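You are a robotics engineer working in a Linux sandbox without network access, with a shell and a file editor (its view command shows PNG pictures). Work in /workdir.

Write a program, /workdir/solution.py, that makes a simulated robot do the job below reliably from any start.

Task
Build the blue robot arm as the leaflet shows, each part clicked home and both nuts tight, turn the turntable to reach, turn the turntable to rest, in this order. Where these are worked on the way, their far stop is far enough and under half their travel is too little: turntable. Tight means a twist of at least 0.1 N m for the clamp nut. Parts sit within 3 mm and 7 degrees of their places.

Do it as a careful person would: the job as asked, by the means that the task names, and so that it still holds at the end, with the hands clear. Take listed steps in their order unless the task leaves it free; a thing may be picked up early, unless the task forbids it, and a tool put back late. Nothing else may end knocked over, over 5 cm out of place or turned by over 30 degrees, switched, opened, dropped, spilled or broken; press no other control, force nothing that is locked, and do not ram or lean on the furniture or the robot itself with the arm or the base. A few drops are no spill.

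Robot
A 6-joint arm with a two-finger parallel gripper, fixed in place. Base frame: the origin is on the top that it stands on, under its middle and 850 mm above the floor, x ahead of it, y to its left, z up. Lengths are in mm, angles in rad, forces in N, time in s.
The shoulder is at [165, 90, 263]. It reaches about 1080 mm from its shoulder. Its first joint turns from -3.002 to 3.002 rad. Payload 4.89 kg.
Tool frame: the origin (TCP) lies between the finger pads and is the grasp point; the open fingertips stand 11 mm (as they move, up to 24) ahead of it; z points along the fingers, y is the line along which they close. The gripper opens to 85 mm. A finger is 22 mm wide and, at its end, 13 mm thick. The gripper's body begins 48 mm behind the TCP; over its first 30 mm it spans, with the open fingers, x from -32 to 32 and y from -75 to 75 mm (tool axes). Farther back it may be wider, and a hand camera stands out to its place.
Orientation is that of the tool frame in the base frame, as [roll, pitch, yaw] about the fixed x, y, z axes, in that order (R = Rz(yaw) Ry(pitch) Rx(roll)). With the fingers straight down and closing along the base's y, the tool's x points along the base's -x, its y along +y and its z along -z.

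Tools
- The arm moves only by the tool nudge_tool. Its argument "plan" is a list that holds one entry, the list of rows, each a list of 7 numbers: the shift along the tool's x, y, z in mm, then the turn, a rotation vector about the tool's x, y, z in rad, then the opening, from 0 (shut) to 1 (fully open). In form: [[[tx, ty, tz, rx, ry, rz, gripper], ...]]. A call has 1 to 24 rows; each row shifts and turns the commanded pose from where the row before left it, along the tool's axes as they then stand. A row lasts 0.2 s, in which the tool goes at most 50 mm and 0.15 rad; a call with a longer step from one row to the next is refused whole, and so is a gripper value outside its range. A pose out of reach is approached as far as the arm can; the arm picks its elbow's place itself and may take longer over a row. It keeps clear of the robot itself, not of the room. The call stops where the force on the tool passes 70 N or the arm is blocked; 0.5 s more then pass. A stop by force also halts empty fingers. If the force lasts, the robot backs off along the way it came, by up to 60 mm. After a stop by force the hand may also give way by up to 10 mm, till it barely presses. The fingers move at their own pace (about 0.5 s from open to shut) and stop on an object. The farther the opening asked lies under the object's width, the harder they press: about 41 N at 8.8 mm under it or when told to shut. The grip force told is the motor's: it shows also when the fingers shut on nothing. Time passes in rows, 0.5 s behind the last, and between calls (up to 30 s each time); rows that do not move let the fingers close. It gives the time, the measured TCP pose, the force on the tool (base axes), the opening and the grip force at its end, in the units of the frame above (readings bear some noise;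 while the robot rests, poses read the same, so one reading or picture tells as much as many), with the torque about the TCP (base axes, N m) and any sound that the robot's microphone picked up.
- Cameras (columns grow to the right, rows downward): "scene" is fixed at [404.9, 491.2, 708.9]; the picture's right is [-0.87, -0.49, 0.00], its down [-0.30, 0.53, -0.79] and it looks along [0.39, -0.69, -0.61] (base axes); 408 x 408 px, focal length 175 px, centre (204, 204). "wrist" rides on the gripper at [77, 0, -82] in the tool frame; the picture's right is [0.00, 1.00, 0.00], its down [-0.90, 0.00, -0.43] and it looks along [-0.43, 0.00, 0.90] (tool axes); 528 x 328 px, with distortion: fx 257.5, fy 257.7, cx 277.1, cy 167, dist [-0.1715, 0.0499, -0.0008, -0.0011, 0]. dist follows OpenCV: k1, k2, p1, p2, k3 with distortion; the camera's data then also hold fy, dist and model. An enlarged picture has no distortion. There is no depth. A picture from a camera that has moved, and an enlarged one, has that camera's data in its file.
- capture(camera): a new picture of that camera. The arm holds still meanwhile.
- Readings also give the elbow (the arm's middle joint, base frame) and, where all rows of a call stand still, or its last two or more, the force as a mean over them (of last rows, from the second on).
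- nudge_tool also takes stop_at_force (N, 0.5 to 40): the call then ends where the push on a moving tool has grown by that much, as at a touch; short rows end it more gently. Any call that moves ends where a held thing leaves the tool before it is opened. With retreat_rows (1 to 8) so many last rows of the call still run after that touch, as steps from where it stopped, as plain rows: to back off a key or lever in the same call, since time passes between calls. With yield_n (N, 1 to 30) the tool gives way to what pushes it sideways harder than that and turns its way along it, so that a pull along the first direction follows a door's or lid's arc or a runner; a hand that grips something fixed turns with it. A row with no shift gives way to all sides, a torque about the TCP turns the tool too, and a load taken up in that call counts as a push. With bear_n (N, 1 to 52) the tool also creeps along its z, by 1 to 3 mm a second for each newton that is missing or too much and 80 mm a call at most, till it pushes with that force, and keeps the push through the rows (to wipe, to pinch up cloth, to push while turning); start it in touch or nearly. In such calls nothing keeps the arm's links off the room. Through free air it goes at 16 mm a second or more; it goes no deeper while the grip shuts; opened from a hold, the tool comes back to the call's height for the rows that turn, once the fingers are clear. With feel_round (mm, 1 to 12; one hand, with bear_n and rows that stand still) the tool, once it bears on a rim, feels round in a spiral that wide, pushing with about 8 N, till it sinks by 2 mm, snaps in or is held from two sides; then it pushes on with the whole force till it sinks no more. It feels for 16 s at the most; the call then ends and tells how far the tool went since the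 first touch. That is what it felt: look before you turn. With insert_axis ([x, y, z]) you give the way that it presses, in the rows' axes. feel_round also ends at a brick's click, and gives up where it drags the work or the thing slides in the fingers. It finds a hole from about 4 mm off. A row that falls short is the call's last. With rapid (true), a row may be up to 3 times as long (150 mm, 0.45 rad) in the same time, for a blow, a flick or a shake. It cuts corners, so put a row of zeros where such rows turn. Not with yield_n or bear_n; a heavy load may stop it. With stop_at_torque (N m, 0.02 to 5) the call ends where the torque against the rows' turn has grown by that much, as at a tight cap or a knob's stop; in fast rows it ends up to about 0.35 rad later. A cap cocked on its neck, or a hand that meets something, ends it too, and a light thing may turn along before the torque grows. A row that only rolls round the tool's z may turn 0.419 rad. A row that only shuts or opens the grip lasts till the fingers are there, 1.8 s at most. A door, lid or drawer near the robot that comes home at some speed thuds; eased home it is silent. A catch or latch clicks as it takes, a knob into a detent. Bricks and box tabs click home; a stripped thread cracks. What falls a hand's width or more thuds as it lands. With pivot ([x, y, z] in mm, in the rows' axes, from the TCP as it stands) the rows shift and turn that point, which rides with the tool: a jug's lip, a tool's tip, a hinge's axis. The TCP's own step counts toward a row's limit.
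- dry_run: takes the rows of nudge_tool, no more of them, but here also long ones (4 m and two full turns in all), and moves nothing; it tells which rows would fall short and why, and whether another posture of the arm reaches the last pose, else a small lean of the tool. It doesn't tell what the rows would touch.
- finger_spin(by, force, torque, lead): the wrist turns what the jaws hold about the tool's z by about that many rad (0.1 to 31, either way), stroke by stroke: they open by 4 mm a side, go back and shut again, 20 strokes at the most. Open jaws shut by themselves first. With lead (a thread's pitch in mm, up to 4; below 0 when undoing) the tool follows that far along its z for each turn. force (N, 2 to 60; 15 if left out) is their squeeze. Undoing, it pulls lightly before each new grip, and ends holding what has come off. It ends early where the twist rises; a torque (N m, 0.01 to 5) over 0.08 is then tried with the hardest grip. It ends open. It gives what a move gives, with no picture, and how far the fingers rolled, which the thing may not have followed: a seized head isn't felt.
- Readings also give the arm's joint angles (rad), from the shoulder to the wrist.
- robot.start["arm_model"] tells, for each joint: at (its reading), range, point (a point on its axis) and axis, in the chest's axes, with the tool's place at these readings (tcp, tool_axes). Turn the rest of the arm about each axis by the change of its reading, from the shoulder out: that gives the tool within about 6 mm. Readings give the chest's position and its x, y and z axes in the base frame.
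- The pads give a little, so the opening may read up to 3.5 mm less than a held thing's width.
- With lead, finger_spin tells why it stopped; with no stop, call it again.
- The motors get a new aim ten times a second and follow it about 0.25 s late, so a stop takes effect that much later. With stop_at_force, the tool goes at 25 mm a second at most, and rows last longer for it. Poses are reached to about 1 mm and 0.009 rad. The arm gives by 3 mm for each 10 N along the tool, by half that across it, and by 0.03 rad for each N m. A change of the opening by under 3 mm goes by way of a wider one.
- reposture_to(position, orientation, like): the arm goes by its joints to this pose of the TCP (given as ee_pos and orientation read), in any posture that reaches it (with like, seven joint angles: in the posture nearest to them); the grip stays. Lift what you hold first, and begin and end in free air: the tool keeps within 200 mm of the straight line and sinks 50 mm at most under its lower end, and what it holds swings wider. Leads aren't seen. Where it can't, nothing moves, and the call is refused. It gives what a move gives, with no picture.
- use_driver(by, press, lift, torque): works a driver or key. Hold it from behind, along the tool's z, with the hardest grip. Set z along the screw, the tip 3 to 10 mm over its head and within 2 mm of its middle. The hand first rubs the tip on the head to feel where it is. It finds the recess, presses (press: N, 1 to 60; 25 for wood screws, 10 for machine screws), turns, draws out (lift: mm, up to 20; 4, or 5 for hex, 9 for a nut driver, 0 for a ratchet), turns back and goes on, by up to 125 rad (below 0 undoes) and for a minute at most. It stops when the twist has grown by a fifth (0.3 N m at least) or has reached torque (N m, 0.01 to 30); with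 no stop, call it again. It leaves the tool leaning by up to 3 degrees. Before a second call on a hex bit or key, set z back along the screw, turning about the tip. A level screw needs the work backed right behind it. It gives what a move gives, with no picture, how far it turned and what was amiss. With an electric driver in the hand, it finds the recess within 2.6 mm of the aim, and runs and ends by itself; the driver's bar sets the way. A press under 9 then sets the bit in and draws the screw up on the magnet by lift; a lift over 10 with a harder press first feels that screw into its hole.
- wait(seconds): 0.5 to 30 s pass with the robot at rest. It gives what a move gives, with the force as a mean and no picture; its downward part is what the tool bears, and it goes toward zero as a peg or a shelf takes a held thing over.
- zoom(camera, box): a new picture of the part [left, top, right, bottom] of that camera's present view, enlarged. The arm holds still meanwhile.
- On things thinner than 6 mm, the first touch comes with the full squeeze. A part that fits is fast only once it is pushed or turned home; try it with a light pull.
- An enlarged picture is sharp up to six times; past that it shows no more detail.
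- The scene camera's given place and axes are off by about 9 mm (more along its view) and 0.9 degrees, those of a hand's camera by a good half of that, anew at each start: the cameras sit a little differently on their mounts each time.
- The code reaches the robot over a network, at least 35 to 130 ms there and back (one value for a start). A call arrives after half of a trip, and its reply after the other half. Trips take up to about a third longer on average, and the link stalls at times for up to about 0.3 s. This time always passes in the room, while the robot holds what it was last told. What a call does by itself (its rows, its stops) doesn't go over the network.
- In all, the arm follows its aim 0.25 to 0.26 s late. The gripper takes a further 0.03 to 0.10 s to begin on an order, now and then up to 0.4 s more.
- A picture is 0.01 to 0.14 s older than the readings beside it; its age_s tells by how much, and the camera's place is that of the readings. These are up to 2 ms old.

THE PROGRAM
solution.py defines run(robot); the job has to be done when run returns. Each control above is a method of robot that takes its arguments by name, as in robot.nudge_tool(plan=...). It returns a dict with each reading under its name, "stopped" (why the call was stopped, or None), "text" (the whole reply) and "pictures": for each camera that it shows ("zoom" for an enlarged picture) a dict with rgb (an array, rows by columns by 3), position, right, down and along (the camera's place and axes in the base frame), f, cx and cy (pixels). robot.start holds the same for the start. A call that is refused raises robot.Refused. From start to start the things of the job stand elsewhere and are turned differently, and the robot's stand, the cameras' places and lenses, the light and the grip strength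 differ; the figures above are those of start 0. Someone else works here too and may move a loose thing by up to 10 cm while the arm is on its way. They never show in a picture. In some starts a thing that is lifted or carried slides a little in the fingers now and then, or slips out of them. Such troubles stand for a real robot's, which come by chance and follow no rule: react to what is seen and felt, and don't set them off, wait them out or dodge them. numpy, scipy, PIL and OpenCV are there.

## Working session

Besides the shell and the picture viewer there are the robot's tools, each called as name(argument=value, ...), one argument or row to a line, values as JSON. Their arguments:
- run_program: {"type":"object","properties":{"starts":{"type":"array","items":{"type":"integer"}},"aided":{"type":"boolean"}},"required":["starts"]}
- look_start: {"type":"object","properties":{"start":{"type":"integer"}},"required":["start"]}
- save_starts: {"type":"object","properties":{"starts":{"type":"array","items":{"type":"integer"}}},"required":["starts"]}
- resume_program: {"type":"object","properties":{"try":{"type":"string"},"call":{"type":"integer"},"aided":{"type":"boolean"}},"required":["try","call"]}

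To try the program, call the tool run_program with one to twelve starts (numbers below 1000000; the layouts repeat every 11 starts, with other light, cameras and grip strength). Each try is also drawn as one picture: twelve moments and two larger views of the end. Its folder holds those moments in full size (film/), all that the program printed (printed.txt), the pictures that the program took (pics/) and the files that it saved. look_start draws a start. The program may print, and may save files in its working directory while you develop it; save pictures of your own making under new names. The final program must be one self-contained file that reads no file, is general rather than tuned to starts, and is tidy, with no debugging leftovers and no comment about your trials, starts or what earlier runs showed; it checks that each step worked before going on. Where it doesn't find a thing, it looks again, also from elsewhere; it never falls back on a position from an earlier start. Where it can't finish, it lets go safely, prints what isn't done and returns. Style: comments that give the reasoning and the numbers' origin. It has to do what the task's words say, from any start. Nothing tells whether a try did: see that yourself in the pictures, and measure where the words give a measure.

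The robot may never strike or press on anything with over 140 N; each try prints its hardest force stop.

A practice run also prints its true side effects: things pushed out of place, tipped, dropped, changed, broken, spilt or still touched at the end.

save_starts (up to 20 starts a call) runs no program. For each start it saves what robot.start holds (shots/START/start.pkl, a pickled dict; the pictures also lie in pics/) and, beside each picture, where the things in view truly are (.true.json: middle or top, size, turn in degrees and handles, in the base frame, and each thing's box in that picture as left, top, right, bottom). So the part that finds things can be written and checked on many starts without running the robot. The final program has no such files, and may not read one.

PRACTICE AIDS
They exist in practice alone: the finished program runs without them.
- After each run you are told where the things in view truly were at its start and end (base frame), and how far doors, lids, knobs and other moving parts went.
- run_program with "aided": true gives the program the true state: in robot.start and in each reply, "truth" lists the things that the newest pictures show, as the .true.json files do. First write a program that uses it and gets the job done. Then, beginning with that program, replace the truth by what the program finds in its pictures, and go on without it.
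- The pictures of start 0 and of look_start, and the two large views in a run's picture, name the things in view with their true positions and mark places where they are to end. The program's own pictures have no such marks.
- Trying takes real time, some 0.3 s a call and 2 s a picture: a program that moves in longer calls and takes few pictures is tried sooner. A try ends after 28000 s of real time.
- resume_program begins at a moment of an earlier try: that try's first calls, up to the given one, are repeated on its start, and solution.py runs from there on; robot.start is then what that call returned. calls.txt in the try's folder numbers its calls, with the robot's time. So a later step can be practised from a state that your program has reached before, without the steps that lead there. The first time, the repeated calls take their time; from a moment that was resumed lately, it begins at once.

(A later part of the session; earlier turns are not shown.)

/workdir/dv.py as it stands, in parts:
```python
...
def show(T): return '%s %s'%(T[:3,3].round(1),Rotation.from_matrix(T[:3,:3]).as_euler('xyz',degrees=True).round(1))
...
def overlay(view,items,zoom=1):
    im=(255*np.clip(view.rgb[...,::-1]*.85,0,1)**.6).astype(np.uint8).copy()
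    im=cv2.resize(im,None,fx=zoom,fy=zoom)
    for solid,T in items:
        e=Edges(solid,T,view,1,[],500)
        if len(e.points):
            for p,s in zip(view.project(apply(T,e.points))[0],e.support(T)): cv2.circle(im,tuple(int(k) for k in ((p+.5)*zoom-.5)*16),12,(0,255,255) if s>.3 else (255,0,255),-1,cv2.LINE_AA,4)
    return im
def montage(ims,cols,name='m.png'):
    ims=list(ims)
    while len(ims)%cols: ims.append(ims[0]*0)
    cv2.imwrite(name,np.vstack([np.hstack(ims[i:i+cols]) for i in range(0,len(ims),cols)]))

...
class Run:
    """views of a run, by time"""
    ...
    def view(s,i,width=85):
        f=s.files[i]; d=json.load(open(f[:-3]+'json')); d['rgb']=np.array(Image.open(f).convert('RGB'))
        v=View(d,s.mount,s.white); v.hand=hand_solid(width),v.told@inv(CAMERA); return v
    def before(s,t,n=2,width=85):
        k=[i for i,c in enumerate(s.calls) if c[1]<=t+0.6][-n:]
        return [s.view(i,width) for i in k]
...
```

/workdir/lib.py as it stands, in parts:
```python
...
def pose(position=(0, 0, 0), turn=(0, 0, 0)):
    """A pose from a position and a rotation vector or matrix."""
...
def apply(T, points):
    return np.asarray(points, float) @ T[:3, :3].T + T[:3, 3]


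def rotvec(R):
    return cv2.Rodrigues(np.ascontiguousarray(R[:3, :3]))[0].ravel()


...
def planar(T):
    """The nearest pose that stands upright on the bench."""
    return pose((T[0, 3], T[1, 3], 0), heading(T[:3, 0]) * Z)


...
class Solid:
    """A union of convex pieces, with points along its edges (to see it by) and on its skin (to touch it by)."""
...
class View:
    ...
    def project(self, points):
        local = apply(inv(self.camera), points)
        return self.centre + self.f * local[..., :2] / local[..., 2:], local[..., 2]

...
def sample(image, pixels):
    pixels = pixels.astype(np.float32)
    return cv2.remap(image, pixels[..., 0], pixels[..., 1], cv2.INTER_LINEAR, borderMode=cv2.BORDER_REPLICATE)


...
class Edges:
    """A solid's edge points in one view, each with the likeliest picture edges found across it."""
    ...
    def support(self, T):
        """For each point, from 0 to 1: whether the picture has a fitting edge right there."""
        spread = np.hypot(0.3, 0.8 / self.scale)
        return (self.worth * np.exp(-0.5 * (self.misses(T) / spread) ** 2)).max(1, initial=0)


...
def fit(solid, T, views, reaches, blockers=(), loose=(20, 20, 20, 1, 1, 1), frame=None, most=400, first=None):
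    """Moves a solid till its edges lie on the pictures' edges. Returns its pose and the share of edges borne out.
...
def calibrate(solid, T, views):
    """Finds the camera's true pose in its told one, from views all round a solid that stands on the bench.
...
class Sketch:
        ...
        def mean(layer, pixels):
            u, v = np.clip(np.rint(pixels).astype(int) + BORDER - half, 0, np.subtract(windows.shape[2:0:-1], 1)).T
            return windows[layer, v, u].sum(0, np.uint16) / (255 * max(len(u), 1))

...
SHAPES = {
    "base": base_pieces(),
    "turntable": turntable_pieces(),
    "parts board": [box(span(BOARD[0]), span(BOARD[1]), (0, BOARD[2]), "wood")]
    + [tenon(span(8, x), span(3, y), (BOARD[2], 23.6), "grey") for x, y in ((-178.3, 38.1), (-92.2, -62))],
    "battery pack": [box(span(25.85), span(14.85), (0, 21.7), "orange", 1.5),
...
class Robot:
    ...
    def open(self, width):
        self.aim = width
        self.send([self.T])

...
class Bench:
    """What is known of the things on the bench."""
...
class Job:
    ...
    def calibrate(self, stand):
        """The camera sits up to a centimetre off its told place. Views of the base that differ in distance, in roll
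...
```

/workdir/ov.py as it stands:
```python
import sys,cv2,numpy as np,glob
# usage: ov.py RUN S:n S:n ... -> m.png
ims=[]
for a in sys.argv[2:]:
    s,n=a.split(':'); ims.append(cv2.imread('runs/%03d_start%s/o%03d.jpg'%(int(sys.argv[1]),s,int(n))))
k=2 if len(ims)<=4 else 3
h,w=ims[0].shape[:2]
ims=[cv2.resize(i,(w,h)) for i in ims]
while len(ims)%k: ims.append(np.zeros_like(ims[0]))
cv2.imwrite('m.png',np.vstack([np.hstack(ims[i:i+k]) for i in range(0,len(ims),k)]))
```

run_program(
  starts=[24,25,26,27,28,29,30,31],
  aided=true,
)

```text
start 24: the program ran to its end; ended at 1700 s after 941 calls; force stops 0; side effects: none; picture: runs/025_start24/film.png
truly, at the start (base frame, mm): robot arm base middle [885.0, 205.0, 31.0], turned 0.0 degrees; clamp bar middle [447.0, -101.0, 4.0], turned -5.0 degrees; control board middle [914.0, 78.0, 18.0], turned -80.0 degrees; battery pack middle [861.0, -67.0, 19.0], turned 19.0 degrees; shoulder servo middle [426.0, 126.0, 19.0], turned 71.0 degrees; clamp nut middle [934.0, -23.0, 15.0], turned 81.0 degrees; clamp nut middle [592.0, -109.0, 7.0], turned -123.0 degrees; upper arm middle [521.0, 110.0, 23.0], turned 91.0 degrees; elbow servo middle [584.0, 62.0, 26.0], turned -168.0 degrees; servo clip middle [666.0, 127.0, 13.0], turned -2.0 degrees; forearm middle [505.0, -35.0, 28.0], turned -30.0 degrees; claw plate middle [830.0, 70.0, 19.0], turned 148.0 degrees; claw servo middle [683.0, 40.0, 23.0], turned 179.0 degrees; claw finger middle [696.0, -15.0, 14.0], turned 24.0 degrees; claw finger middle [735.0, 118.0, 11.0], turned 83.0 degrees; turntable middle [869.0, 208.0, 68.0], turned to 0.0 degrees (shut 0.0, open 120.0)
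truly, at the end (base frame, mm): robot arm base middle [884.0, 205.0, 31.0], turned 0.0 degrees; clamp bar middle [869.0, 221.0, 93.0], turned 0.0 degrees; control board middle [967.0, 184.0, 26.0], turned 1.0 degrees; battery pack middle [966.0, 238.0, 21.0], turned 1.0 degrees; shoulder servo middle [868.0, 207.0, 88.0], turned 0.0 degrees; clamp nut middle [834.0, 221.0, 104.0], turned 132.0 degrees; clamp nut middle [902.0, 221.0, 104.0], turned -43.0 degrees; upper arm middle [848.0, 198.0, 145.0], turned 0.0 degrees; elbow servo middle [846.0, 193.0, 209.0], turned -1.0 degrees; servo clip middle [846.0, 207.0, 199.0], turned -1.0 degrees; forearm middle [788.0, 176.0, 228.0], turned 0.0 degrees; claw plate middle [711.0, 176.0, 242.0], turned -1.0 degrees; claw servo middle [711.0, 176.0, 251.0], turned 0.0 degrees; claw finger middle [659.0, 194.0, 242.0], turned 0.0 degrees; claw finger middle [659.0, 160.0, 242.0], turned -1.0 degrees; turntable middle [868.0, 208.0, 68.0], turned to 0.0 degrees (shut 0.0, open 120.0)
truly, parts that move: turntable turns from 0 (shut) to 120 (open) degrees: 0 at the start, 0 to 120 on the way, 0 at the end
battery pack: it slipped out of the fingers
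control board: it slipped out of the fingers
left clamp nut: it slipped out of the fingers
solution.py:2283: UserWarning: Gimbal lock detected. Setting third angle to zero since it is not possible to uniquely determine all angles.
  if after: after(self,r,c,*a,**k)
right clamp nut: it slipped out of the fingers
right clamp nut: it has slid too far in the fingers to be spun
upper arm: it slipped out of the fingers
claw servo: it slipped out of the fingers
claw servo: it slipped out of the fingers
blue claw finger: it slipped out of the fingers
The arm is built, and was turned to REACH and back to REST.

start 25: the program ran to its end; ended at 1279 s after 638 calls; force stops 0; side effects: arm upper on the floor; picture: runs/025_start25/film.png
truly, at the start (base frame, mm): robot arm base middle [771.0, -481.0, 31.0], turned -45.0 degrees; clamp bar middle [552.0, -410.0, 11.0], turned 29.0 degrees; control board middle [595.0, -583.0, 18.0], turned 61.0 degrees; battery pack middle [567.0, -658.0, 19.0], turned 131.0 degrees; shoulder servo middle [476.0, -607.0, 25.0], turned 137.0 degrees; clamp nut middle [533.0, -507.0, 15.0], turned 121.0 degrees; clamp nut middle [285.0, -224.0, 7.0], turned -34.0 degrees; upper arm middle [352.0, -327.0, 25.0], turned -2.0 degrees; elbow servo middle [490.0, -346.0, 24.0], turned 173.0 degrees; servo clip middle [494.0, -472.0, 21.0], turned 35.0 degrees; forearm middle [372.0, -434.0, 28.0], turned 62.0 degrees; claw plate middle [835.0, -706.0, 11.0], turned 170.0 degrees; claw servo middle [614.0, -436.0, 15.0], turned -63.0 degrees; claw finger middle [735.0, -653.0, 6.0], turned -55.0 degrees; claw finger middle [664.0, -537.0, 14.0], turned 177.0 degrees; turntable middle [762.0, -467.0, 68.0], turned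 to 0.0 degrees (shut 0.0, open 120.0)
truly, at the end (base frame, mm): robot arm base middle [771.0, -479.0, 31.0], turned -45.0 degrees; clamp bar middle [771.0, -457.0, 93.0], turned -45.0 degrees; control board middle [814.0, -554.0, 26.0], turned -45.0 degrees; battery pack middle [852.0, -515.0, 22.0], turned -45.0 degrees; shoulder servo middle [761.0, -467.0, 88.0], turned -44.0 degrees; clamp nut middle [747.0, -433.0, 104.0], turned 113.0 degrees; clamp nut middle [795.0, -480.0, 104.0], turned -107.0 degrees; upper arm middle [54.0, -441.0, -831.0], turned 124.0 degrees; elbow servo middle [490.0, -346.0, 24.0], turned 173.0 degrees; servo clip middle [494.0, -472.0, 21.0], turned 35.0 degrees; forearm middle [371.0, -433.0, 28.0], turned 63.0 degrees; claw plate middle [835.0, -706.0, 11.0], turned 170.0 degrees; claw servo middle [614.0, -436.0, 15.0], turned -63.0 degrees; claw finger middle [614.0, -663.0, 13.0], turned -126.0 degrees; claw finger middle [664.0, -537.0, 14.0], turned 177.0 degrees; turntable middle [762.0, -466.0, 68.0], turned to 0.4 degrees (shut 0.0, open 120.0)
truly, parts that move: turntable turns from 0 (shut) to 120 (open) degrees: 0 at the start, 0 to 0.8 on the way, 0.4 at the end; servo angle dial turns from -90 (shut) to 90 (open) degrees: -0 at the start, -0 to -0 on the way, -0 at the end; servo horn turns from -92 (shut) to 92 (open) degrees: -0 at the start, -0 to -0 on the way, -0 at the end; servo tester switch turns from -12 (shut) to 12 (open) degrees: -12 at the start, -12 to -12 on the way, -12 at the end
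battery pack: it slipped out of the fingers
control board: it slipped out of the fingers
left clamp nut: it slipped out of the fingers
right clamp nut: it slipped out of the fingers
blue claw finger: it slipped out of the fingers
upper arm: it slipped out of the fingers
Giving up the upper arm was not found
Not done: the upper arm is not in; the elbow servo is not in; the servo clip is not in; the forearm is not in; the claw plate is not in; the claw servo is not in; the green claw finger is not in; the blue claw finger is not in; the turntable was not turned to REACH; the turntable was not turned back to REST.

start 26: the program ran to its end; ended at 1991 s after 1078 calls; force stops 0; side effects: none; picture: runs/025_start26/film.png
truly, at the start (base frame, mm): robot arm base middle [885.0, 205.0, 31.0], turned 0.0 degrees; clamp bar middle [719.0, 1.0, 12.0], turned -143.0 degrees; control board middle [674.0, 128.0, 10.0], turned 13.0 degrees; battery pack middle [1052.0, -49.0, 11.0], turned -68.0 degrees; shoulder servo middle [811.0, -84.0, 27.0], turned -88.0 degrees; clamp nut middle [474.0, 12.0, 7.0], turned 162.0 degrees; clamp nut middle [748.0, -110.0, 7.0], turned -57.0 degrees; upper arm middle [459.0, 78.0, 23.0], turned 79.0 degrees; elbow servo middle [418.0, 21.0, 18.0], turned -163.0 degrees; servo clip middle [568.0, -16.0, 21.0], turned -152.0 degrees; forearm middle [632.0, -118.0, 7.0], turned -165.0 degrees; claw plate middle [1022.0, 65.0, 11.0], turned -161.0 degrees; claw servo middle [803.0, 9.0, 23.0], turned 121.0 degrees; claw finger middle [974.0, -27.0, 6.0], turned -7.0 degrees; claw finger middle [848.0, 71.0, 14.0], turned 73.0 degrees; turntable middle [869.0, 208.0, 68.0], turned to 0.0 degrees (shut 0.0,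 open 120.0)
truly, at the end (base frame, mm): robot arm base middle [885.0, 205.0, 31.0], turned 0.0 degrees; clamp bar middle [869.0, 221.0, 93.0], turned 180.0 degrees; control board middle [968.0, 183.0, 26.0], turned 0.0 degrees; battery pack middle [967.0, 237.0, 22.0], turned 0.0 degrees; shoulder servo middle [869.0, 207.0, 88.0], turned 0.0 degrees; clamp nut middle [835.0, 221.0, 104.0], turned -35.0 degrees; clamp nut middle [903.0, 221.0, 104.0], turned 104.0 degrees; upper arm middle [848.0, 198.0, 145.0], turned 0.0 degrees; elbow servo middle [846.0, 193.0, 209.0], turned 0.0 degrees; servo clip middle [846.0, 207.0, 199.0], turned 0.0 degrees; forearm middle [788.0, 176.0, 228.0], turned -1.0 degrees; claw plate middle [711.0, 177.0, 242.0], turned -1.0 degrees; claw servo middle [711.0, 177.0, 251.0], turned -1.0 degrees; claw finger middle [660.0, 195.0, 242.0], turned -1.0 degrees; claw finger middle [659.0, 161.0, 242.0], turned -1.0 degrees; turntable middle [869.0, 208.0, 68.0], turned to 0.0 degrees (shut 0.0, open 120.0)
truly, parts that move: turntable turns from 0 (shut) to 120 (open) degrees: 0 at the start, 0 to 120 on the way, 0 at the end
battery pack: it slipped out of the fingers
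control board: it slipped out of the fingers
left clamp nut: it slipped out of the fingers
right clamp nut: it slipped out of the fingers
right clamp nut: the fingers shut to 0 mm on it, not to 17
solution.py:2283: UserWarning: Gimbal lock detected. Setting third angle to zero since it is not possible to uniquely determine all angles.
  if after: after(self,r,c,*a,**k)
upper arm: it slipped out of the fingers
claw servo: it slipped out of the fingers
blue claw finger: it slipped out of the fingers
The arm is built, and was turned to REACH and back to REST.

start 27: the program ran to its end; ended at 360 s after 222 calls; force stops 0; side effects: none; picture: runs/025_start27/film.png
truly, at the start (base frame, mm): robot arm base middle [885.0, 205.0, 31.0], turned 0.0 degrees; clamp bar middle [1030.0, 37.0, 4.0], turned 98.0 degrees; control board middle [896.0, 52.0, 18.0], turned 88.0 degrees; battery pack middle [927.0, -17.0, 19.0], turned 38.0 degrees; shoulder servo middle [574.0, 106.0, 25.0], turned 32.0 degrees; clamp nut middle [859.0, -95.0, 7.0], turned -144.0 degrees; clamp nut middle [482.0, 123.0, 7.0], turned 177.0 degrees; upper arm middle [670.0, 117.0, 23.0], turned -54.0 degrees; elbow servo middle [700.0, -16.0, 26.0], turned -65.0 degrees; servo clip middle [447.0, 41.0, 13.0], turned -170.0 degrees; forearm middle [697.0, -97.0, 20.0], turned 175.0 degrees; claw plate middle [793.0, 76.0, 19.0], turned 163.0 degrees; claw servo middle [807.0, -4.0, 23.0], turned -46.0 degrees; claw finger middle [525.0, -13.0, 14.0], turned -70.0 degrees; claw finger middle [805.0, -52.0, 14.0], turned 0.0 degrees; turntable middle [869.0, 208.0, 68.0], turned to 0.0 degrees (shut 0.0, open 120.0)
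truly, at the end (base frame, mm): robot arm base middle [885.0, 205.0, 31.0], turned 0.0 degrees; clamp bar middle [1030.0, 37.0, 4.0], turned 98.0 degrees; control board middle [896.0, 52.0, 18.0], turned 88.0 degrees; battery pack middle [927.0, -17.0, 19.0], turned 38.0 degrees; shoulder servo middle [574.0, 106.0, 25.0], turned 32.0 degrees; clamp nut middle [859.0, -95.0, 7.0], turned -144.0 degrees; clamp nut middle [482.0, 123.0, 7.0], turned 177.0 degrees; upper arm middle [670.0, 117.0, 23.0], turned -54.0 degrees; elbow servo middle [700.0, -16.0, 26.0], turned -65.0 degrees; servo clip middle [447.0, 41.0, 13.0], turned -170.0 degrees; forearm middle [697.0, -97.0, 20.0], turned 175.0 degrees; claw plate middle [793.0, 76.0, 19.0], turned 163.0 degrees; claw servo middle [807.0, -4.0, 23.0], turned -46.0 degrees; claw finger middle [525.0, -13.0, 14.0], turned -70.0 degrees; claw finger middle [805.0, -52.0, 14.0], turned 0.0 degrees; turntable middle [869.0, 208.0, 68.0], turned to 0.0 degrees (shut 0.0, open 120.0)
truly, parts that move: turntable turns from 0 (shut) to 120 (open) degrees: 0 at the start, 0 to 0 on the way, 0 at the end
battery pack: it no longer lies where it did
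battery pack: it no longer lies where it did
battery pack: it no longer lies where it did
battery pack: it no longer lies where it did
battery pack: it no longer lies where it did
battery pack: it no longer lies where it did
battery pack: it no longer lies where it did
battery pack: it no longer lies where it did
battery pack: it no longer lies where it did
battery pack: it no longer lies where it did
battery pack: it no longer lies where it did
battery pack: it no longer lies where it did
battery pack: it no longer lies where it did
battery pack: it no longer lies where it did
Giving up the battery pack could not be put in
Not done: the battery pack is not in; the control board is not in; the shoulder servo is not in; the clamp bar is not in; the left clamp nut is not in; the right clamp nut is not in; the upper arm is not in; the elbow servo is not in; the servo clip is not in; the forearm is not in; the claw plate is not in; the claw servo is not in; the green claw finger is not in; the blue claw finger is not in; the turntable was not turned to REACH; the turntable was not turned back to REST.

start 28: the program ran to its end; ended at 1383 s after 551 calls; force stops 0; side effects: none; picture: runs/025_start28/film.png
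truly, at the start (base frame, mm): robot arm base middle [959.0, 208.0, 31.0], turned -2.0 degrees; clamp bar middle [486.0, 129.0, 4.0], turned -40.0 degrees; control board middle [908.0, 88.0, 18.0], turned -145.0 degrees; battery pack middle [899.0, -88.0, 18.0], turned -49.0 degrees; shoulder servo middle [594.0, 83.0, 27.0], turned -51.0 degrees; clamp nut middle [516.0, 24.0, 15.0], turned 14.0 degrees; upper arm middle [714.0, -48.0, 27.0], turned -24.0 degrees; elbow servo middle [437.0, 13.0, 18.0], turned 30.0 degrees; servo clip middle [410.0, -50.0, 13.0], turned 177.0 degrees; forearm middle [628.0, -50.0, 28.0], turned 176.0 degrees; claw plate middle [812.0, 52.0, 19.0], turned 90.0 degrees; turntable middle [943.0, 212.0, 68.0], turned to 0.0 degrees (shut 0.0, open 120.0); small capacitor middle [452.0, 576.0, 261.0], turned 0.0 degrees; micro servo middle [441.0, 574.0, 211.0], turned 35.0 degrees; fifth-lowest-row far-left drawer middle [441.0, 619.0, 262.0], slid to 0.0 (shut 0.0, open 118.0); relays drawer middle [441.0, 619.0, 307.0], slid to 0.0 (shut 0.0, open 118.0)
truly, at the end (base frame, mm): robot arm base middle [916.0, 198.0, 31.0], turned -2.0 degrees; clamp bar middle [900.0, 214.0, 93.0], turned -1.0 degrees; control board middle [998.0, 173.0, 26.0], turned -2.0 degrees; battery pack middle [998.0, 227.0, 21.0], turned -2.0 degrees; shoulder servo middle [900.0, 200.0, 88.0], turned -2.0 degrees; clamp nut middle [866.0, 215.0, 104.0], turned -60.0 degrees; clamp nut middle [964.0, 146.0, 19.0], turned 141.0 degrees; upper arm middle [714.0, -48.0, 27.0], turned -24.0 degrees; elbow servo middle [437.0, 13.0, 18.0], turned 30.0 degrees; servo clip middle [410.0, -50.0, 13.0], turned 177.0 degrees; forearm middle [628.0, -51.0,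 28.0], turned 176.0 degrees; claw plate middle [812.0, 52.0, 19.0], turned 90.0 degrees; claw servo middle [694.0, -102.0, 15.0], turned 50.0 degrees; claw finger middle [921.0, -21.0, 14.0], turned 7.0 degrees; claw finger middle [805.0, -52.0, 14.0], turned 0.0 degrees; turntable middle [900.0, 202.0, 68.0], turned to 0.4 degrees (shut 0.0, open 120.0)
truly, parts that move: turntable turns from 0 (shut) to 120 (open) degrees: 0 at the start, 0 to 0.4 on the way, 0.4 at the end; fifth-lowest-row far-left drawer slides from 0 (shut) to 118 (open) mm: 0 at the start, 0 to 0 on the way, 0 at the end; relays drawer slides from 0 (shut) to 118 (open) mm: 0 at the start, 0 to 0 on the way, 0 at the end; boards drawer slides from 0 (shut) to 118 (open) mm: 0 at the start, 0 to 0 on the way, 0 at the end; proto drawer slides from 0 (shut) to 118 (open) mm: 0 at the start, 0 to 0 on the way, 0 at the end; fifth-lowest-row far-right drawer slides from 0 (shut) to 118 (open) mm: 4 at the start, 4 to 4 on the way, 4 at the end; nuts drawer slides from 0 (shut) to 118 (open) mm: 0 at the start, 0 to 0 on the way, 0 at the end; bottom-row far-right drawer slides from 0 (shut) to 118 (open) mm: 0 at the start, 0 to 0 on the way, 0 at the end
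battery pack: it slipped out of the fingers
control board: it slipped out of the fingers
left clamp nut: it slipped out of the fingers
right clamp nut: it slipped out of the fingers
right clamp nut: no grip on it was found
right clamp nut: no grip on it was found
right clamp nut: no grip on it was found
right clamp nut: no grip on it was found
right clamp nut: no grip on it was found
right clamp nut: no grip on it was found
right clamp nut: no grip on it was found
right clamp nut: no grip on it was found
right clamp nut: no grip on it was found
right clamp nut: no grip on it was found
right clamp nut: no grip on it was found
right clamp nut: no grip on it was found
right clamp nut: no grip on it was found
Giving up the right clamp nut could not be put in
Not done: the right clamp nut is not in; the upper arm is not in; the elbow servo is not in; the servo clip is not in; the forearm is not in; the claw plate is not in; the claw servo is not in; the green claw finger is not in; the blue claw finger is not in; the turntable was not turned to REACH; the turntable was not turned back to REST.

start 29: the program ran to its end; ended at 993 s after 627 calls; force stops 0; side effects: arm battery on the floor; picture: runs/025_start29/film.png
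truly, at the start (base frame, mm): robot arm base middle [867.0, 200.0, 31.0], turned -3.0 degrees; clamp bar middle [858.0, 41.0, 9.0], turned -179.0 degrees; control board middle [965.0, 53.0, 10.0], turned 121.0 degrees; battery pack middle [619.0, -89.0, 18.0], turned 79.0 degrees; shoulder servo middle [519.0, 128.0, 19.0], turned 85.0 degrees; clamp nut middle [308.0, 65.0, 7.0], turned 26.0 degrees; upper arm middle [421.0, 69.0, 27.0], turned 110.0 degrees; elbow servo middle [358.0, -35.0, 18.0], turned -103.0 degrees; servo clip middle [555.0, -46.0, 21.0], turned 121.0 degrees; forearm middle [719.0, -85.0, 28.0], turned -164.0 degrees; claw plate middle [712.0, 56.0, 19.0], turned 3.0 degrees; claw servo middle [459.0, -100.0, 15.0], turned -61.0 degrees; claw finger middle [722.0, 0.0, 14.0], turned 179.0 degrees; claw finger middle [604.0, 105.0, 10.0], turned -167.0 degrees; turntable middle [851.0, 204.0, 68.0], turned to 0.0 degrees (shut 0.0, open 120.0)
truly, at the end (base frame, mm): robot arm base middle [867.0, 200.0, 31.0], turned -3.0 degrees; clamp bar middle [858.0, 41.0, 9.0], turned -179.0 degrees; control board middle [965.0, 53.0, 10.0], turned 121.0 degrees; battery pack middle [682.0, -491.0, -839.0], turned 160.0 degrees; shoulder servo middle [519.0, 128.0, 19.0], turned 85.0 degrees; clamp nut middle [798.0, 4.0, 15.0], turned 179.0 degrees; upper arm middle [421.0, 69.0, 27.0], turned 110.0 degrees; elbow servo middle [358.0, -35.0, 18.0], turned -103.0 degrees; servo clip middle [555.0, -46.0, 21.0], turned 121.0 degrees; forearm middle [719.0, -85.0, 28.0], turned -164.0 degrees; claw plate middle [712.0, 56.0, 19.0], turned 3.0 degrees; claw servo middle [459.0, -100.0, 15.0], turned -61.0 degrees; claw finger middle [722.0,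 0.0, 14.0], turned 179.0 degrees; claw finger middle [604.0, 105.0, 10.0], turned -167.0 degrees; turntable middle [851.0, 204.0, 68.0], turned to 0.0 degrees (shut 0.0, open 120.0); plywood parts board middle [610.0, 5.0, 12.0], turned 0.0 degrees
truly, parts that move: turntable turns from 0 (shut) to 120 (open) degrees: 0 at the start, 0 to 0 on the way, 0 at the end; fifth-lowest-row far-right drawer slides from 0 (shut) to 118 (open) mm: 4 at the start, 4 to 4 on the way, 4 at the end; sweep button slides from 0 (shut) to 3 (open) mm: -0 at the start, -0 to -0 on the way, -0 at the end; servo horn turns from -92 (shut) to 92 (open) degrees: -0 at the start, -0 to -0 on the way, -0 at the end
battery pack: it slipped out of the fingers
battery pack: the arm stopped on its way: out of reach
battery pack: the arm stopped on its way: out of reach
battery pack: the arm stopped on its way: out of reach
battery pack: the arm stopped on its way: out of reach
Giving up the battery pack was not found
Not done: the battery pack is not in; the control board is not in; the shoulder servo is not in; the clamp bar is not in; the left clamp nut is not in; the right clamp nut is not in; the upper arm is not in; the elbow servo is not in; the servo clip is not in; the forearm is not in; the claw plate is not in; the claw servo is not in; the green claw finger is not in; the blue claw finger is not in; the turntable was not turned to REACH; the turntable was not turned back to REST.

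start 30: the program ran to its end; ended at 2115 s after 947 calls; force stops 0; side effects: none; picture: runs/025_start30/film.png
truly, at the start (base frame, mm): robot arm base middle [885.0, 205.0, 31.0], turned 0.0 degrees; clamp bar middle [562.0, -51.0, 12.0], turned -64.0 degrees; control board middle [877.0, 53.0, 18.0], turned 63.0 degrees; battery pack middle [962.0, 33.0, 15.0], turned 16.0 degrees; shoulder servo middle [575.0, 131.0, 19.0], turned 166.0 degrees; clamp nut middle [995.0, 100.0, 7.0], turned -125.0 degrees; upper arm middle [685.0, 97.0, 27.0], turned -71.0 degrees; elbow servo middle [460.0, 131.0, 18.0], turned 163.0 degrees; servo clip middle [876.0, -69.0, 17.0], turned -112.0 degrees; forearm middle [429.0, -34.0, 20.0], turned -138.0 degrees; claw plate middle [1075.0, 20.0, 11.0], turned 25.0 degrees; claw servo middle [796.0, 93.0, 23.0], turned 43.0 degrees; claw finger middle [713.0, -58.0, 14.0], turned 0.0 degrees; claw finger middle [822.0, -67.0, 14.0], turned -114.0 degrees; turntable middle [869.0, 208.0, 68.0], turned to 0.0 degrees (shut 0.0, open 120.0)
truly, at the end (base frame, mm): robot arm base middle [885.0, 205.0, 31.0], turned 0.0 degrees; clamp bar middle [869.0, 221.0, 93.0], turned 1.0 degrees; battery pack middle [966.0, 238.0, 22.0], turned 0.0 degrees; shoulder servo middle [868.0, 207.0, 88.0], turned 1.0 degrees; clamp nut middle [834.0, 221.0, 104.0], turned 27.0 degrees; clamp nut middle [902.0, 222.0, 104.0], turned -157.0 degrees; upper arm middle [849.0, 198.0, 145.0], turned 1.0 degrees; elbow servo middle [846.0, 193.0, 209.0], turned 1.0 degrees; servo clip middle [846.0, 207.0, 199.0], turned 0.0 degrees; forearm middle [789.0, 175.0, 229.0], turned 0.0 degrees; claw plate middle [712.0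, 174.0, 242.0], turned 1.0 degrees; claw servo middle [712.0, 174.0, 251.0], turned 0.0 degrees; claw finger middle [789.0, 252.0, 16.0], turned -104.0 degrees; claw finger middle [660.0, 156.0, 242.0], turned 1.0 degrees; turntable middle [868.0, 208.0, 68.0], turned to 0.6 degrees (shut 0.0, open 120.0); plywood parts board middle [710.0, 5.0, 12.0], turned 0.0 degrees
truly, parts that move: turntable turns from 0 (shut) to 120 (open) degrees: 0 at the start, 0 to 1 on the way, 0.6 at the end; sweep button slides from 0 (shut) to 3 (open) mm: -0 at the start, -0 to -0 on the way, -0 at the end; servo tester switch turns from -12 (shut) to 12 (open) degrees: -12 at the start, -12 to -12 on the way, -12 at the end
battery pack: it slipped out of the fingers
control board: it slipped out of the fingers
left clamp nut: it slipped out of the fingers
right clamp nut: it slipped out of the fingers
upper arm: it slipped out of the fingers
claw servo: it slipped out of the fingers
blue claw finger: it slipped out of the fingers
blue claw finger: no grip on it was found
blue claw finger: no grip on it was found
blue claw finger: no grip on it was found
blue claw finger: no grip on it was found
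blue claw finger: no grip on it was found
blue claw finger: no grip on it was found
blue claw finger: no grip on it was found
blue claw finger: no grip on it was found
blue claw finger: no grip on it was found
blue claw finger: no grip on it was found
blue claw finger: no grip on it was found
blue claw finger: no grip on it was found
blue claw finger: no grip on it was found
Giving up the blue claw finger could not be put in
Not done: the blue claw finger is not in; the turntable was not turned to REACH; the turntable was not turned back to REST.

start 31: the program ran to its end; ended at 1827 s after 973 calls; force stops 0; side effects: none; picture: runs/025_start31/film.png
truly, at the start (base frame, mm): robot arm base middle [885.0, 205.0, 31.0], turned 0.0 degrees; clamp bar middle [703.0, 108.0, 10.0], turned 70.0 degrees; control board middle [1037.0, 71.0, 10.0], turned 175.0 degrees; battery pack middle [889.0, -93.0, 17.0], turned 43.0 degrees; shoulder servo middle [500.0, -73.0, 27.0], turned 164.0 degrees; clamp nut middle [463.0, 123.0, 7.0], turned 25.0 degrees; clamp nut middle [411.0, -20.0, 7.0], turned 136.0 degrees; upper arm middle [444.0, 58.0, 23.0], turned -119.0 degrees; elbow servo middle [601.0, -9.0, 26.0], turned -5.0 degrees; servo clip middle [758.0, -104.0, 13.0], turned -172.0 degrees; forearm middle [596.0, -109.0, 10.0], turned 152.0 degrees; claw plate middle [863.0, 44.0, 19.0], turned 88.0 degrees; claw finger middle [756.0, -3.0, 14.0], turned 4.0 degrees; claw finger middle [994.0, -52.0, 6.0], turned 140.0 degrees; turntable middle [869.0, 208.0, 68.0], turned to 0.0 degrees (shut 0.0, open 120.0); micro servo middle [442.0, 608.0, 211.0], turned -8.0 degrees
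truly, at the end (base frame, mm): robot arm base middle [885.0, 206.0, 31.0], turned 0.0 degrees; clamp bar middle [869.0, 222.0, 93.0], turned 0.0 degrees; control board middle [968.0, 184.0, 26.0], turned 0.0 degrees; battery pack middle [966.0, 238.0, 21.0], turned 0.0 degrees; shoulder servo middle [869.0, 207.0, 88.0], turned 0.0 degrees; clamp nut middle [834.0, 221.0, 104.0], turned -2.0 degrees; clamp nut middle [902.0, 222.0, 104.0], turned 86.0 degrees; upper arm middle [849.0, 199.0, 145.0], turned 0.0 degrees; elbow servo middle [847.0, 193.0, 209.0], turned 0.0 degrees; servo clip middle [847.0, 208.0, 199.0], turned 0.0 degrees; forearm middle [789.0, 175.0, 228.0], turned 1.0 degrees; claw plate middle [712.0, 173.0, 242.0], turned 1.0 degrees; claw servo middle [712.0, 173.0, 251.0], turned 1.0 degrees; claw finger middle [659.0, 190.0, 242.0], turned 1.0 degrees; claw finger middle [660.0, 156.0, 242.0], turned 1.0 degrees; turntable middle [869.0, 209.0, 68.0], turned to 0.0 degrees (shut 0.0, open 120.0)
truly, parts that move: turntable turns from 0 (shut) to 120 (open) degrees: 0 at the start, 0 to 120 on the way, 0 at the end; fifth-lowest-row far-left drawer slides from 0 (shut) to 118 (open) mm: 0 at the start, 0 to 0 on the way, 0 at the end; fifth-lowest-row far-right drawer slides from 0 (shut) to 118 (open) mm: 4 at the start, 4 to 4 on the way, 4 at the end; sweep button slides from 0 (shut) to 3 (open) mm: -0 at the start, -0 to -0 on the way, -0 at the end; fifth-lowest-row fifth-from-left drawer slides from 0 (shut) to 118 (open) mm: 0 at the start, 0 to 0 on the way, 0 at the end; batteries drawer slides from 0 (shut) to 118 (open) mm: 0 at the start, 0 to 0 on the way, 0 at the end; servos drawer slides from 0 (shut) to 118 (open) mm: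 0 at the start, 0 to 0 on the way, 0 at the end
battery pack: it slipped out of the fingers
control board: it slipped out of the fingers
left clamp nut: it slipped out of the fingers
right clamp nut: it slipped out of the fingers
upper arm: it slipped out of the fingers
claw servo: it slipped out of the fingers
green claw finger: it no longer lies where it did
blue claw finger: it slipped out of the fingers
The arm is built, and was turned to REACH and back to REST.
```

```bash
cd /workdir && head -14 runs/025_start27/log.txt | cut -c1-220; echo; for s in 24 25 26 28 29 30 31; do echo "-- $s $(grep -h -m1 holds runs/025_start$s/log.txt | cut -c15-24)"; grep -h "DROP\|NUT\|shove" runs/025_start$s/log.txt | cut -c1-170 | sed 's/\.0//g'; done; python3 ov.py 25 27:1 27:2
```

```text
  42 calibrated True [880.9 193.7   0. ][0.  0.  0.1] [-7.7  0.6 -2.2] [-4.2 17.6 -5.2]
  77   search 9 {'battery p': 0.43, 'control b': 0.44, 'shoulder ': 0.42, 'clamp bar': 0.5, 'left clam': 0.48, 'right cla': 0.42, 'upper arm': 0.47, 'elbow ser': 0.44, 'servo cli': 0.46, 'forearm': 0.32, 'claw plat': 0.4
  77 == battery pack  rt 440 cpu 117
 114   examine 0.44 [935.8 -30.9   8. ][-0.  -0.  38.1] moved 0.4 0.01 ['o1', 'o2']
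 114   search 2 {'battery p': 0.45}
 114   take w29.7+12 tip[ 4.  0. 15.] dir[ 0.3  0.  -1. ] lean 15 roll -0.9 cost 1.2 seat 
 129   SETBACK it no longer lies where it did
 129 == battery pack  rt 495 cpu 129
 137   examine 0.47 [935.5 -30.8   8. ][-0.1  0.1 38.1] moved 0.3 0.00 ['o3', 'o4']
 137   take w29.7+12 tip[ 4.  0. 15.] dir[ 0.3  0.  -1. ] lean 15 roll -0.9 cost 1.2 seat 
 144   SETBACK it no longer lies where it did
 144 == battery pack  rt 512 cpu 131
 151   examine 0.45 [935.7 -30.8   8. ][ 0.1  0.1 38.2] moved 0.2 0.00 ['o5', 'o6']
 151   take w29.7+12 tip[ 4.  0. 15.] dir[ 0.3  0.  -1. ] lean 15 roll -0.9 cost 1.2 seat 

-- 24 30.0 44N [
 129   DROP battery pack 1/12 [861.6 -65.9  77.1] -> [([861, -66, 19], 17, 0)]
 208   DROP control board 9/15 [951.  144.3  99.8] -> [([959, 139, 14], -9, 23)]
 369   DROP left clamp nut 1/16 [935.3 -21.6  72.9] -> [([946, -22, 9], 90, 90), ([592, -109, 7], -123, 0)]
 614      NUT 06 [([835, 221, 104], 154, 0)]
 628      NUT 0.2 [([834, 221, 104], 132, 0)]
 632      NUT 0.11 [([834, 221, 104], 132, 0)]
 665   DROP right clamp nut 3/16 [620.3 -79.5 105.8] -> [([834, 221, 104], 132, 0), ([620, -80, 15], -105, 0)]
 886      NUT 06 [([902, 221, 104], -19, 0)]
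 900      NUT 0.2 [([902, 222, 104], -42, 0)]
 903      NUT 0.11 [([902, 221, 104], -43, 0)]
 945   DROP upper arm 8/18 [642.8  46.2 117.1] -> [([644, 40, 27], 48, 92)]
1248   DROP claw servo 9/27 [692.3  83.6 180.2] -> [([632, 141, 6], 109, 90)]
1545   DROP blue claw finger 10/16 [660.6  65.8 223.4] -> [([677, 68, 14], -20, 0), ([660, 156, 242], 0, 0)]
-- 25 29.9 21N [
 138   DROP battery pack 3/30 [ 578.5 -652.4  100.1] -> [([579, -652, 19], 141, 0)]
 230   DROP control board 12/20 [ 732.3 -566.2   99. ] -> [([726, -570, 10], -64, 0)]
 399   DROP left clamp nut 1/8 [ 532.3 -506.2   72.8] -> [([533, -505, 15], 127, 0), ([285, -224, 7], -34, 0)]
 570      NUT 06 [([747, -433, 104], 134, 0)]
 603      NUT 0.2 [([747, -433, 104], 112, 0)]
 608      NUT 0.11 [([746, -433, 104], 113, 0)]
 644   DROP right clamp nut 2/13 [ 285.9 -222.9   95.3] -> [([746, -433, 104], 113, 0), ([287, -223, 7], -17, 0)]
 854      NUT 06 [([795, -481, 104], -82, 0)]
 888      NUT 0.2 [([795, -481, 104], -107, 0)]
 891      NUT 0.11 [([795, -480, 104], -107, 0)]
 945   DROP blue claw finger 4/9 [ 660.6 -607.3   97.2] -> [([614, -663, 13], -126, 178), ([664, -537, 14], 177, 0)]
-- 26 52.1 44N [
 147   DROP battery pack 2/14 [1052.1  -49.1  101.5] -> [([1052, -49, 11], -68, 0)]
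 273   DROP control board 7/11 [883.2 167.  100.1] -> [([914, 109, 9], -9, 175)]
 543   DROP left clamp nut 1/9 [474.7  11.3  70.3] -> [([474, -95, 9], -177, 90), ([748, -110, 7], -57, 0)]
 780      NUT 06 [([835, 221, 104], -19, 0)]
 795      NUT 0.2 [([835, 221, 104], -35, 0)]
 798      NUT 0.11 [([835, 221, 104], -35, 0)]
 832   DROP right clamp nut 2/13 [ 748.8 -109.7   96.5] -> [([835, 221, 104], -35, 0), ([762, -99, 9], -53, 90)]
1220      NUT 06 [([902, 222, 104], 131, 0)]
1236      NUT 0.2 [([902, 222, 104], 104, 0)]
1239      NUT 0.11 [([903, 221, 104], 104, 0)]
1274   DROP upper arm 9/20 [583.9 126.3 180.5] -> [([589, 221, 8], -69, 75)]
1618   DROP claw servo 7/22 [777.5  55.9 172.8] -> [([704, 72, 14], -5, 90)]
1813   DROP blue claw finger 12/20 [658.3  26.8 180. ] -> [([687, 8, 14], 132, 0), ([659, 160, 242], -1, 0)]
-- 28 30.2 36N [
 175   DROP battery pack 1/12 [898.6 -87.9  79.7] -> [([899, -92, 17], -46, 13)]
 263   DROP control board 14/24 [957.3 155.8 103. ] -> [([927, 90, 14], 88, 18)]
 647   DROP left clamp nut 1/11 [516.8  23.3  72.7] -> [([517, 23, 15], 15, 0)]
 820      NUT 06 [([866, 215, 104], -34, 0)]
 835      NUT 0.2 [([866, 215, 104], -60, 0)]
 838      NUT 0.11 [([866, 215, 104], -60, 0)]
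 879   DROP right clamp nut 2/11 [947.8  29.6  96.7] -> [([866, 215, 104], -60, 0), ([964, 146, 19], 141, 90)]
 902   shove None
 902   shove None
 939   shove None
 939   shove None
 976   shove None
 976   shove None
1015   shove None
1015   shove None
1052   shove None
1052   shove None
1089   shove None
1089   shove None
1126   shove None
1126   shove None
1163   shove None
1163   shove None
1199   shove None
1199   shove None
1238   shove None
1238   shove None
1274   shove None
1274   shove None
1311   shove None
1311   shove None
1349   shove None
1349   shove None
-- 29 30.3 40N [
 138   DROP battery pack 2/21 [619.1 -88.6 108.1] -> [([682, -491, -839], 160, 180)]
-- 30 29.8 25N [
 142   DROP battery pack 1/9 [961.5  32.8  76.4] -> [([974, 30, 11], -4, 0)]
 230   DROP control board 8/13 [937.5 140.9 100.1] -> [([942, 101, 12], 13, 140)]
 522   DROP left clamp nut 1/7 [727.7  50.3  73.6] -> [([727, 50, 15], 39, 0), ([995, 100, 7], -125, 0)]
 694      NUT 06 [([835, 221, 104], 41, 0)]
 727      NUT 0.2 [([835, 221, 104], 26, 0)]
 733      NUT 0.11 [([834, 221, 104], 27, 0)]
 773   DROP right clamp nut 3/16 [965.9  93.3  95.1] -> [([834, 221, 104], 27, 0), ([965, 94, 7], -137, 0)]
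 949      NUT 06 [([902, 221, 104], -134, 0)]
 983      NUT 0.2 [([902, 221, 104], -157, 0)]
 986      NUT 0.11 [([902, 221, 104], -157, 0)]
1030   DROP upper arm 5/10 [684.9  59.7 109.4] -> [([729, 45, 27], -35, 92)]
1304   DROP claw servo 5/14 [787.   15.2 134.6] -> [([706, 98, 12], -90, 86)]
1337   shove ('[717.4  64.3  37.4][180.  -14.3 112.5]', array([-23. ,  55.4,   0. ]))
1576   DROP blue claw finger 7/12 [679.8  99.3 255.6] -> [([789, 252, 16], -104, 0), ([660, 156, 242], 1, 0)]
1617   shove None
1617   shove None
1656   shove None
1656   shove None
1694   shove None
1694   shove None
1733   shove None
1733   shove None
1772   shove None
1772   shove None
1810   shove None
1810   shove None
1849   shove None
1849   shove None
1887   shove None
1887   shove None
1926   shove None
1926   shove None
1965   shove None
1965   shove None
2003   shove None
2003   shove None
2042   shove None
2042   shove None
2080   shove None
2080   shove None
-- 31 30.0 44N [
 156   DROP battery pack 2/14 [888.6 -92.  107.1] -> [([890, -96, 17], 38, 12)]
 254   DROP control board 10/16 [793.7  24.7  98.8] -> [([747, 69, 17], -67, 176)]
 482   DROP left clamp nut 1/11 [463.3 123.9  68.5] -> [([463, 124, 7], 28, 0), ([411, -20, 7], 136, 0)]
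 659      NUT 06 [([835, 221, 104], 14, 0)]
 674      NUT 0.2 [([834, 221, 104], -2, 0)]
 678      NUT 0.11 [([835, 221, 104], -2, 0)]
 713   DROP right clamp nut 3/17 [448.4   0.5 104.1] -> [([835, 221, 104], -2, 0), ([448, 1, 7], 151, 0)]
 886      NUT 06 [([902, 222, 104], 116, 0)]
 901      NUT 0.2 [([902, 222, 104], 87, 0)]
 904      NUT 0.11 [([902, 222, 104], 86, 0)]
 941   DROP upper arm 6/13 [542.4  49.7 114.4] -> [([579, 108, 24], -150, 98)]
1277   DROP claw servo 7/21 [731.6  20.1 105.1] -> [([658, 33, 14], -152, 90)]
1515   DROP blue claw finger 9/15 [661.1  65.5 223.3] -> [([687, 74, 13], -48, 177), ([661, 153, 242], 1, 0)]
```

View /workdir/m.png

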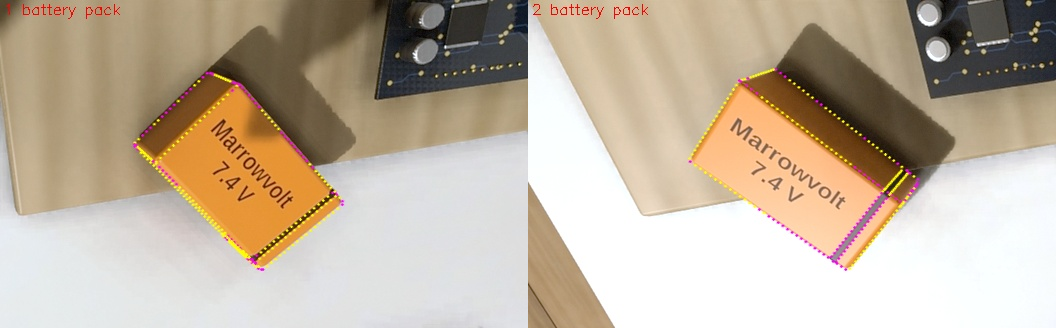

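```bash
cd /workdir && cat > t17.py <<'E'
exec(open('dv.py').read())
r=Run(25,27); v=r.before(129,1,41.7)[0]; b=Bench(); p=b.parts[0]
T=pose((935.8,-30.9,8),np.radians(38.1)*Z)
P,s=fit(p.solid,T,[v],(4,2,1.5),(),(4,4,.05,.004,.004,.1)); print(show(P),s,r.white)
e=Edges(p.solid,P,v,1.5,(),400); print(len(e.points),e.support(P).mean())
px=v.project(apply(T,[(0,10,21.7),(-10,-10,21.7),(20.8,0,21.8)]))[0]; c=sample(v.rgb,px[None]); print(c,cv2.cvtColor(c,cv2.COLOR_RGB2HSV))
montage([overlay(v,[]),overlay(v,[(p.solid,P)])],2)
E
python3 t17.py
```

```text
[933.5 -27.3   8. ] [ 0.  -0.  37.4] 0.18539696277350415 [191. 169. 144.]
197 0.283326358195124
[[[0.47 0.22 0.05]
  [0.33 0.15 0.02]
  [1.09 0.55 0.16]]] [[[23.76  0.89  0.47]
  [24.68  0.95  0.33]
  [25.15  0.86  1.09]]]
```

View /workdir/m.png

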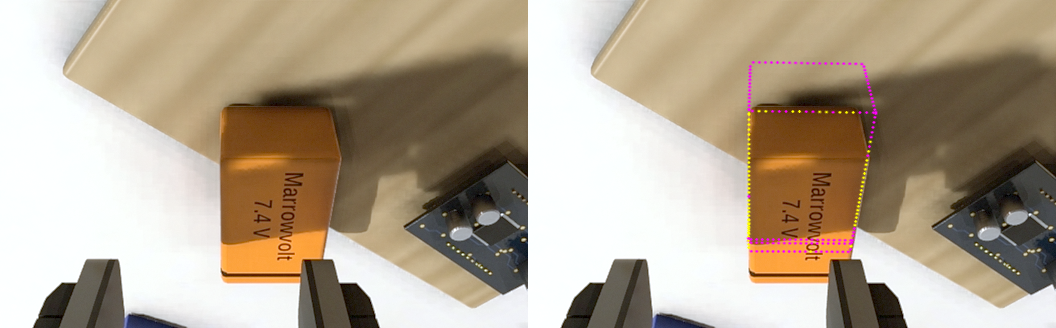

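```bash
cd /workdir && grep -m12 zoom runs/025_start27/calls.txt | tr '\n' ';'; cat > t18.py <<'E'
exec(open('dv.py').read())
r=Run(25,27); n=len([c for c in r.calls if c[1]<42.6]); print(n)
stand=Solid(SHAPES["base"]+SHAPES["turntable"])
r.mount=np.eye(4); views=[r.view(i) for i in range(n-6,n)]; first=r.view(1)
T0=pose((868.7,204.9,0))
T,s=fit(stand,T0,[first],(12,6,3,1.5),loose=(9,9,6,.015,.015,.1)); print('first',show(T),s)
T1=planar(T)
for v in views:
    P,s=fit(stand,T1,[v],(12,6,3,1.5),loose=(9,9,9,.015,.015,.05)); print(show(P),'%.2f'%s)
for start in (T1,T0,r.base):
    r.mount[:]=np.eye(4); T,s=calibrate(stand,start,views); print('cal',show(T),'%.2f'%s,r.mount[:3,3],rotvec(r.mount)*1000,[round(Edges(stand,T,v,1,(),700).support(T).mean(),2) for v in views])
montage([overlay(v,[(stand,T)]) for v in views],3)
E
python3 t18.py; grep -h calibrated runs/02[145]*/log.txt | cut -c17-120
```

```text
4 5.1 s zoom;6 6.4 s zoom;8 10.8 s zoom;10 15.1 s zoom;13 21.7 s zoom;16 25.2 s zoom;19 27.7 s zoom;22 32.8 s zoom;26 40.1 s zoom;29 42.4 s zoom;32 50.1 s zoom;35 55.7 s zoom;10
first [864.9 191.6   6.7] [-0.5 -0.3  1.4] 0.2288698170846454
[879.7 193.9  -3.5] [-0.7  0.1 -0.7] 0.61
[881.5 196.3  -3.9] [-0.7  0.2 -0.5] 0.55
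[876.2 198.4   1.7] [ 0.8 -0.8 -0.6] 0.31
[860.8 197.1  -3.8] [ 0.6  0.7 -0.5] 0.59
[873.5 192.8  10.7] [-0.3  0.2  1.8] 0.14
[877.2 191.6   9.9] [0.  0.3 1.3] 0.12
cal [869.5 205.4   0. ] [0.  0.  0.1] 0.59 [ 4.79 -8.85 -6.8 ] [-4.02 17.37 -4.72] [np.float64(0.62), np.float64(0.56), np.float64(0.62), np.float64(0.57), np.float64(0.58), np.float64(0.62)]
cal [869.4 205.4   0. ] [0.  0.  0.1] 0.59 [ 4.81 -8.86 -6.81] [-4.02 17.31 -4.74] [np.float64(0.62), np.float64(0.56), np.float64(0.62), np.float64(0.57), np.float64(0.58), np.float64(0.63)]
cal [876.4 198.2   0. ] [0.  0.  0.1] 0.36 [-2.82 -2.87 -3.76] [-3.63 17.49 -6.54] [np.float64(0.62), np.float64(0.57), np.float64(0.62), np.float64(0.19), np.float64(0.17), np.float64(0.17)]
True [868.6 204.6   0. ][0. 0. 0.] [-3.2  0.1 -7.8] [ 9.3 -0.4  1.8]
True [869.  204.7   0. ][ 0.  0. -0.] [2.4 4.2 1.1] [ 0.5 -1.  -3.8]
True [ 759.4 -470.1    0. ][  0.   0. -45.] [-4.5  1.   1.7] [10.2  2.1  4.3]
True [868.6 205.3   0. ][0. 0. 0.] [-6.1 -1.1  3.2] [  0.7  -4.1 -11.8]
True [869.6 204.7   0. ][0. 0. 0.] [1.4 1.9 8.9] [ 5.7  0.3 -2.4]
True [942.4 209.    0. ][ 0.   0.  -1.8] [2.3 1.2 6. ] [ 3.1 -5.4  3.6]
True [869.2 205.3   0. ][0. 0. 0.] [-0.6  2.3  6.7] [ 6.6  6.  -6.1]
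True [868.8 204.8   0. ][ 0.  0. -0.] [-0.7  1.9  7.4] [  8.9   4.7 -10.1]
True [868.7 204.7   0. ][0. 0. 0.] [-3.2  0.6 -7.9] [10.4 -0.5  1.6]
True [869.  204.8   0. ][0. 0. 0.] [2.3 4.2 1. ] [ 0.3 -0.8 -3.8]
True [ 760.3 -469.6    0. ][  0.    0.  -44.9] [-0.2  1.7 -7.8] [11.6  4.3  0.5]
True [868.8 205.4   0. ][0. 0. 0.] [-0.1 -1.7  1.4] [  8.4  11.3 -12.4]
True [850.5 200.1   0. ][ 0.   0.  -3.5] [-0.5  1.3 -0.6] [0.7 6.9 0.4]
True [868.7 204.5   0. ][ 0.  0. -0.] [-0.9  0.7  2.3] [-0.5  0.7  9.2]
True [869.4 205.4   0. ][ 0.  0. -0.] [ 4.1  2.3 -6.1] [ 0.2 -5.7  6.2]
True [ 759.4 -469.5    0. ][  0.   0. -45.] [-3.6 -2.9 -8.1] [-3.8 -8.1 -8.9]
True [869.4 205.7   0. ][0. 0. 0.] [-0.3  5.3  3.5] [-4.8 -2.3  7.6]
True [ 760.2 -469.1    0. ][  0.    0.  -44.9] [ 2.5  0.5 -9. ] [-0.1  4.8  6.5]
True [869.1 204.8   0. ][0. 0. 0.] [ 2.9 -1.5  4.5] [ -9.5   1.5 -10. ]
True [880.9 193.7   0. ][0.  0.  0.1] [-7.7  0.6 -2.2] [-4.2 17.6 -5.2]
True [943.5 209.1   0. ][ 0.   0.  -1.8] [ 3.9  3.3 -5.3] [ 3.3 -4.   7.9]
True [851.2 201.    0. ][ 0.   0.  -3.5] [-0.7  3.4 -3.5] [-4.7 -2.3  0.6]
True [869.1 204.8   0. ][0. 0. 0.] [-2.2 -1.9  0.8] [-3.1  4.3  3.2]
True [869.2 205.7   0. ][ 0.   0.  -0.1] [1.5 1.8 2. ] [ 6.6 -6.9  1.4]
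```

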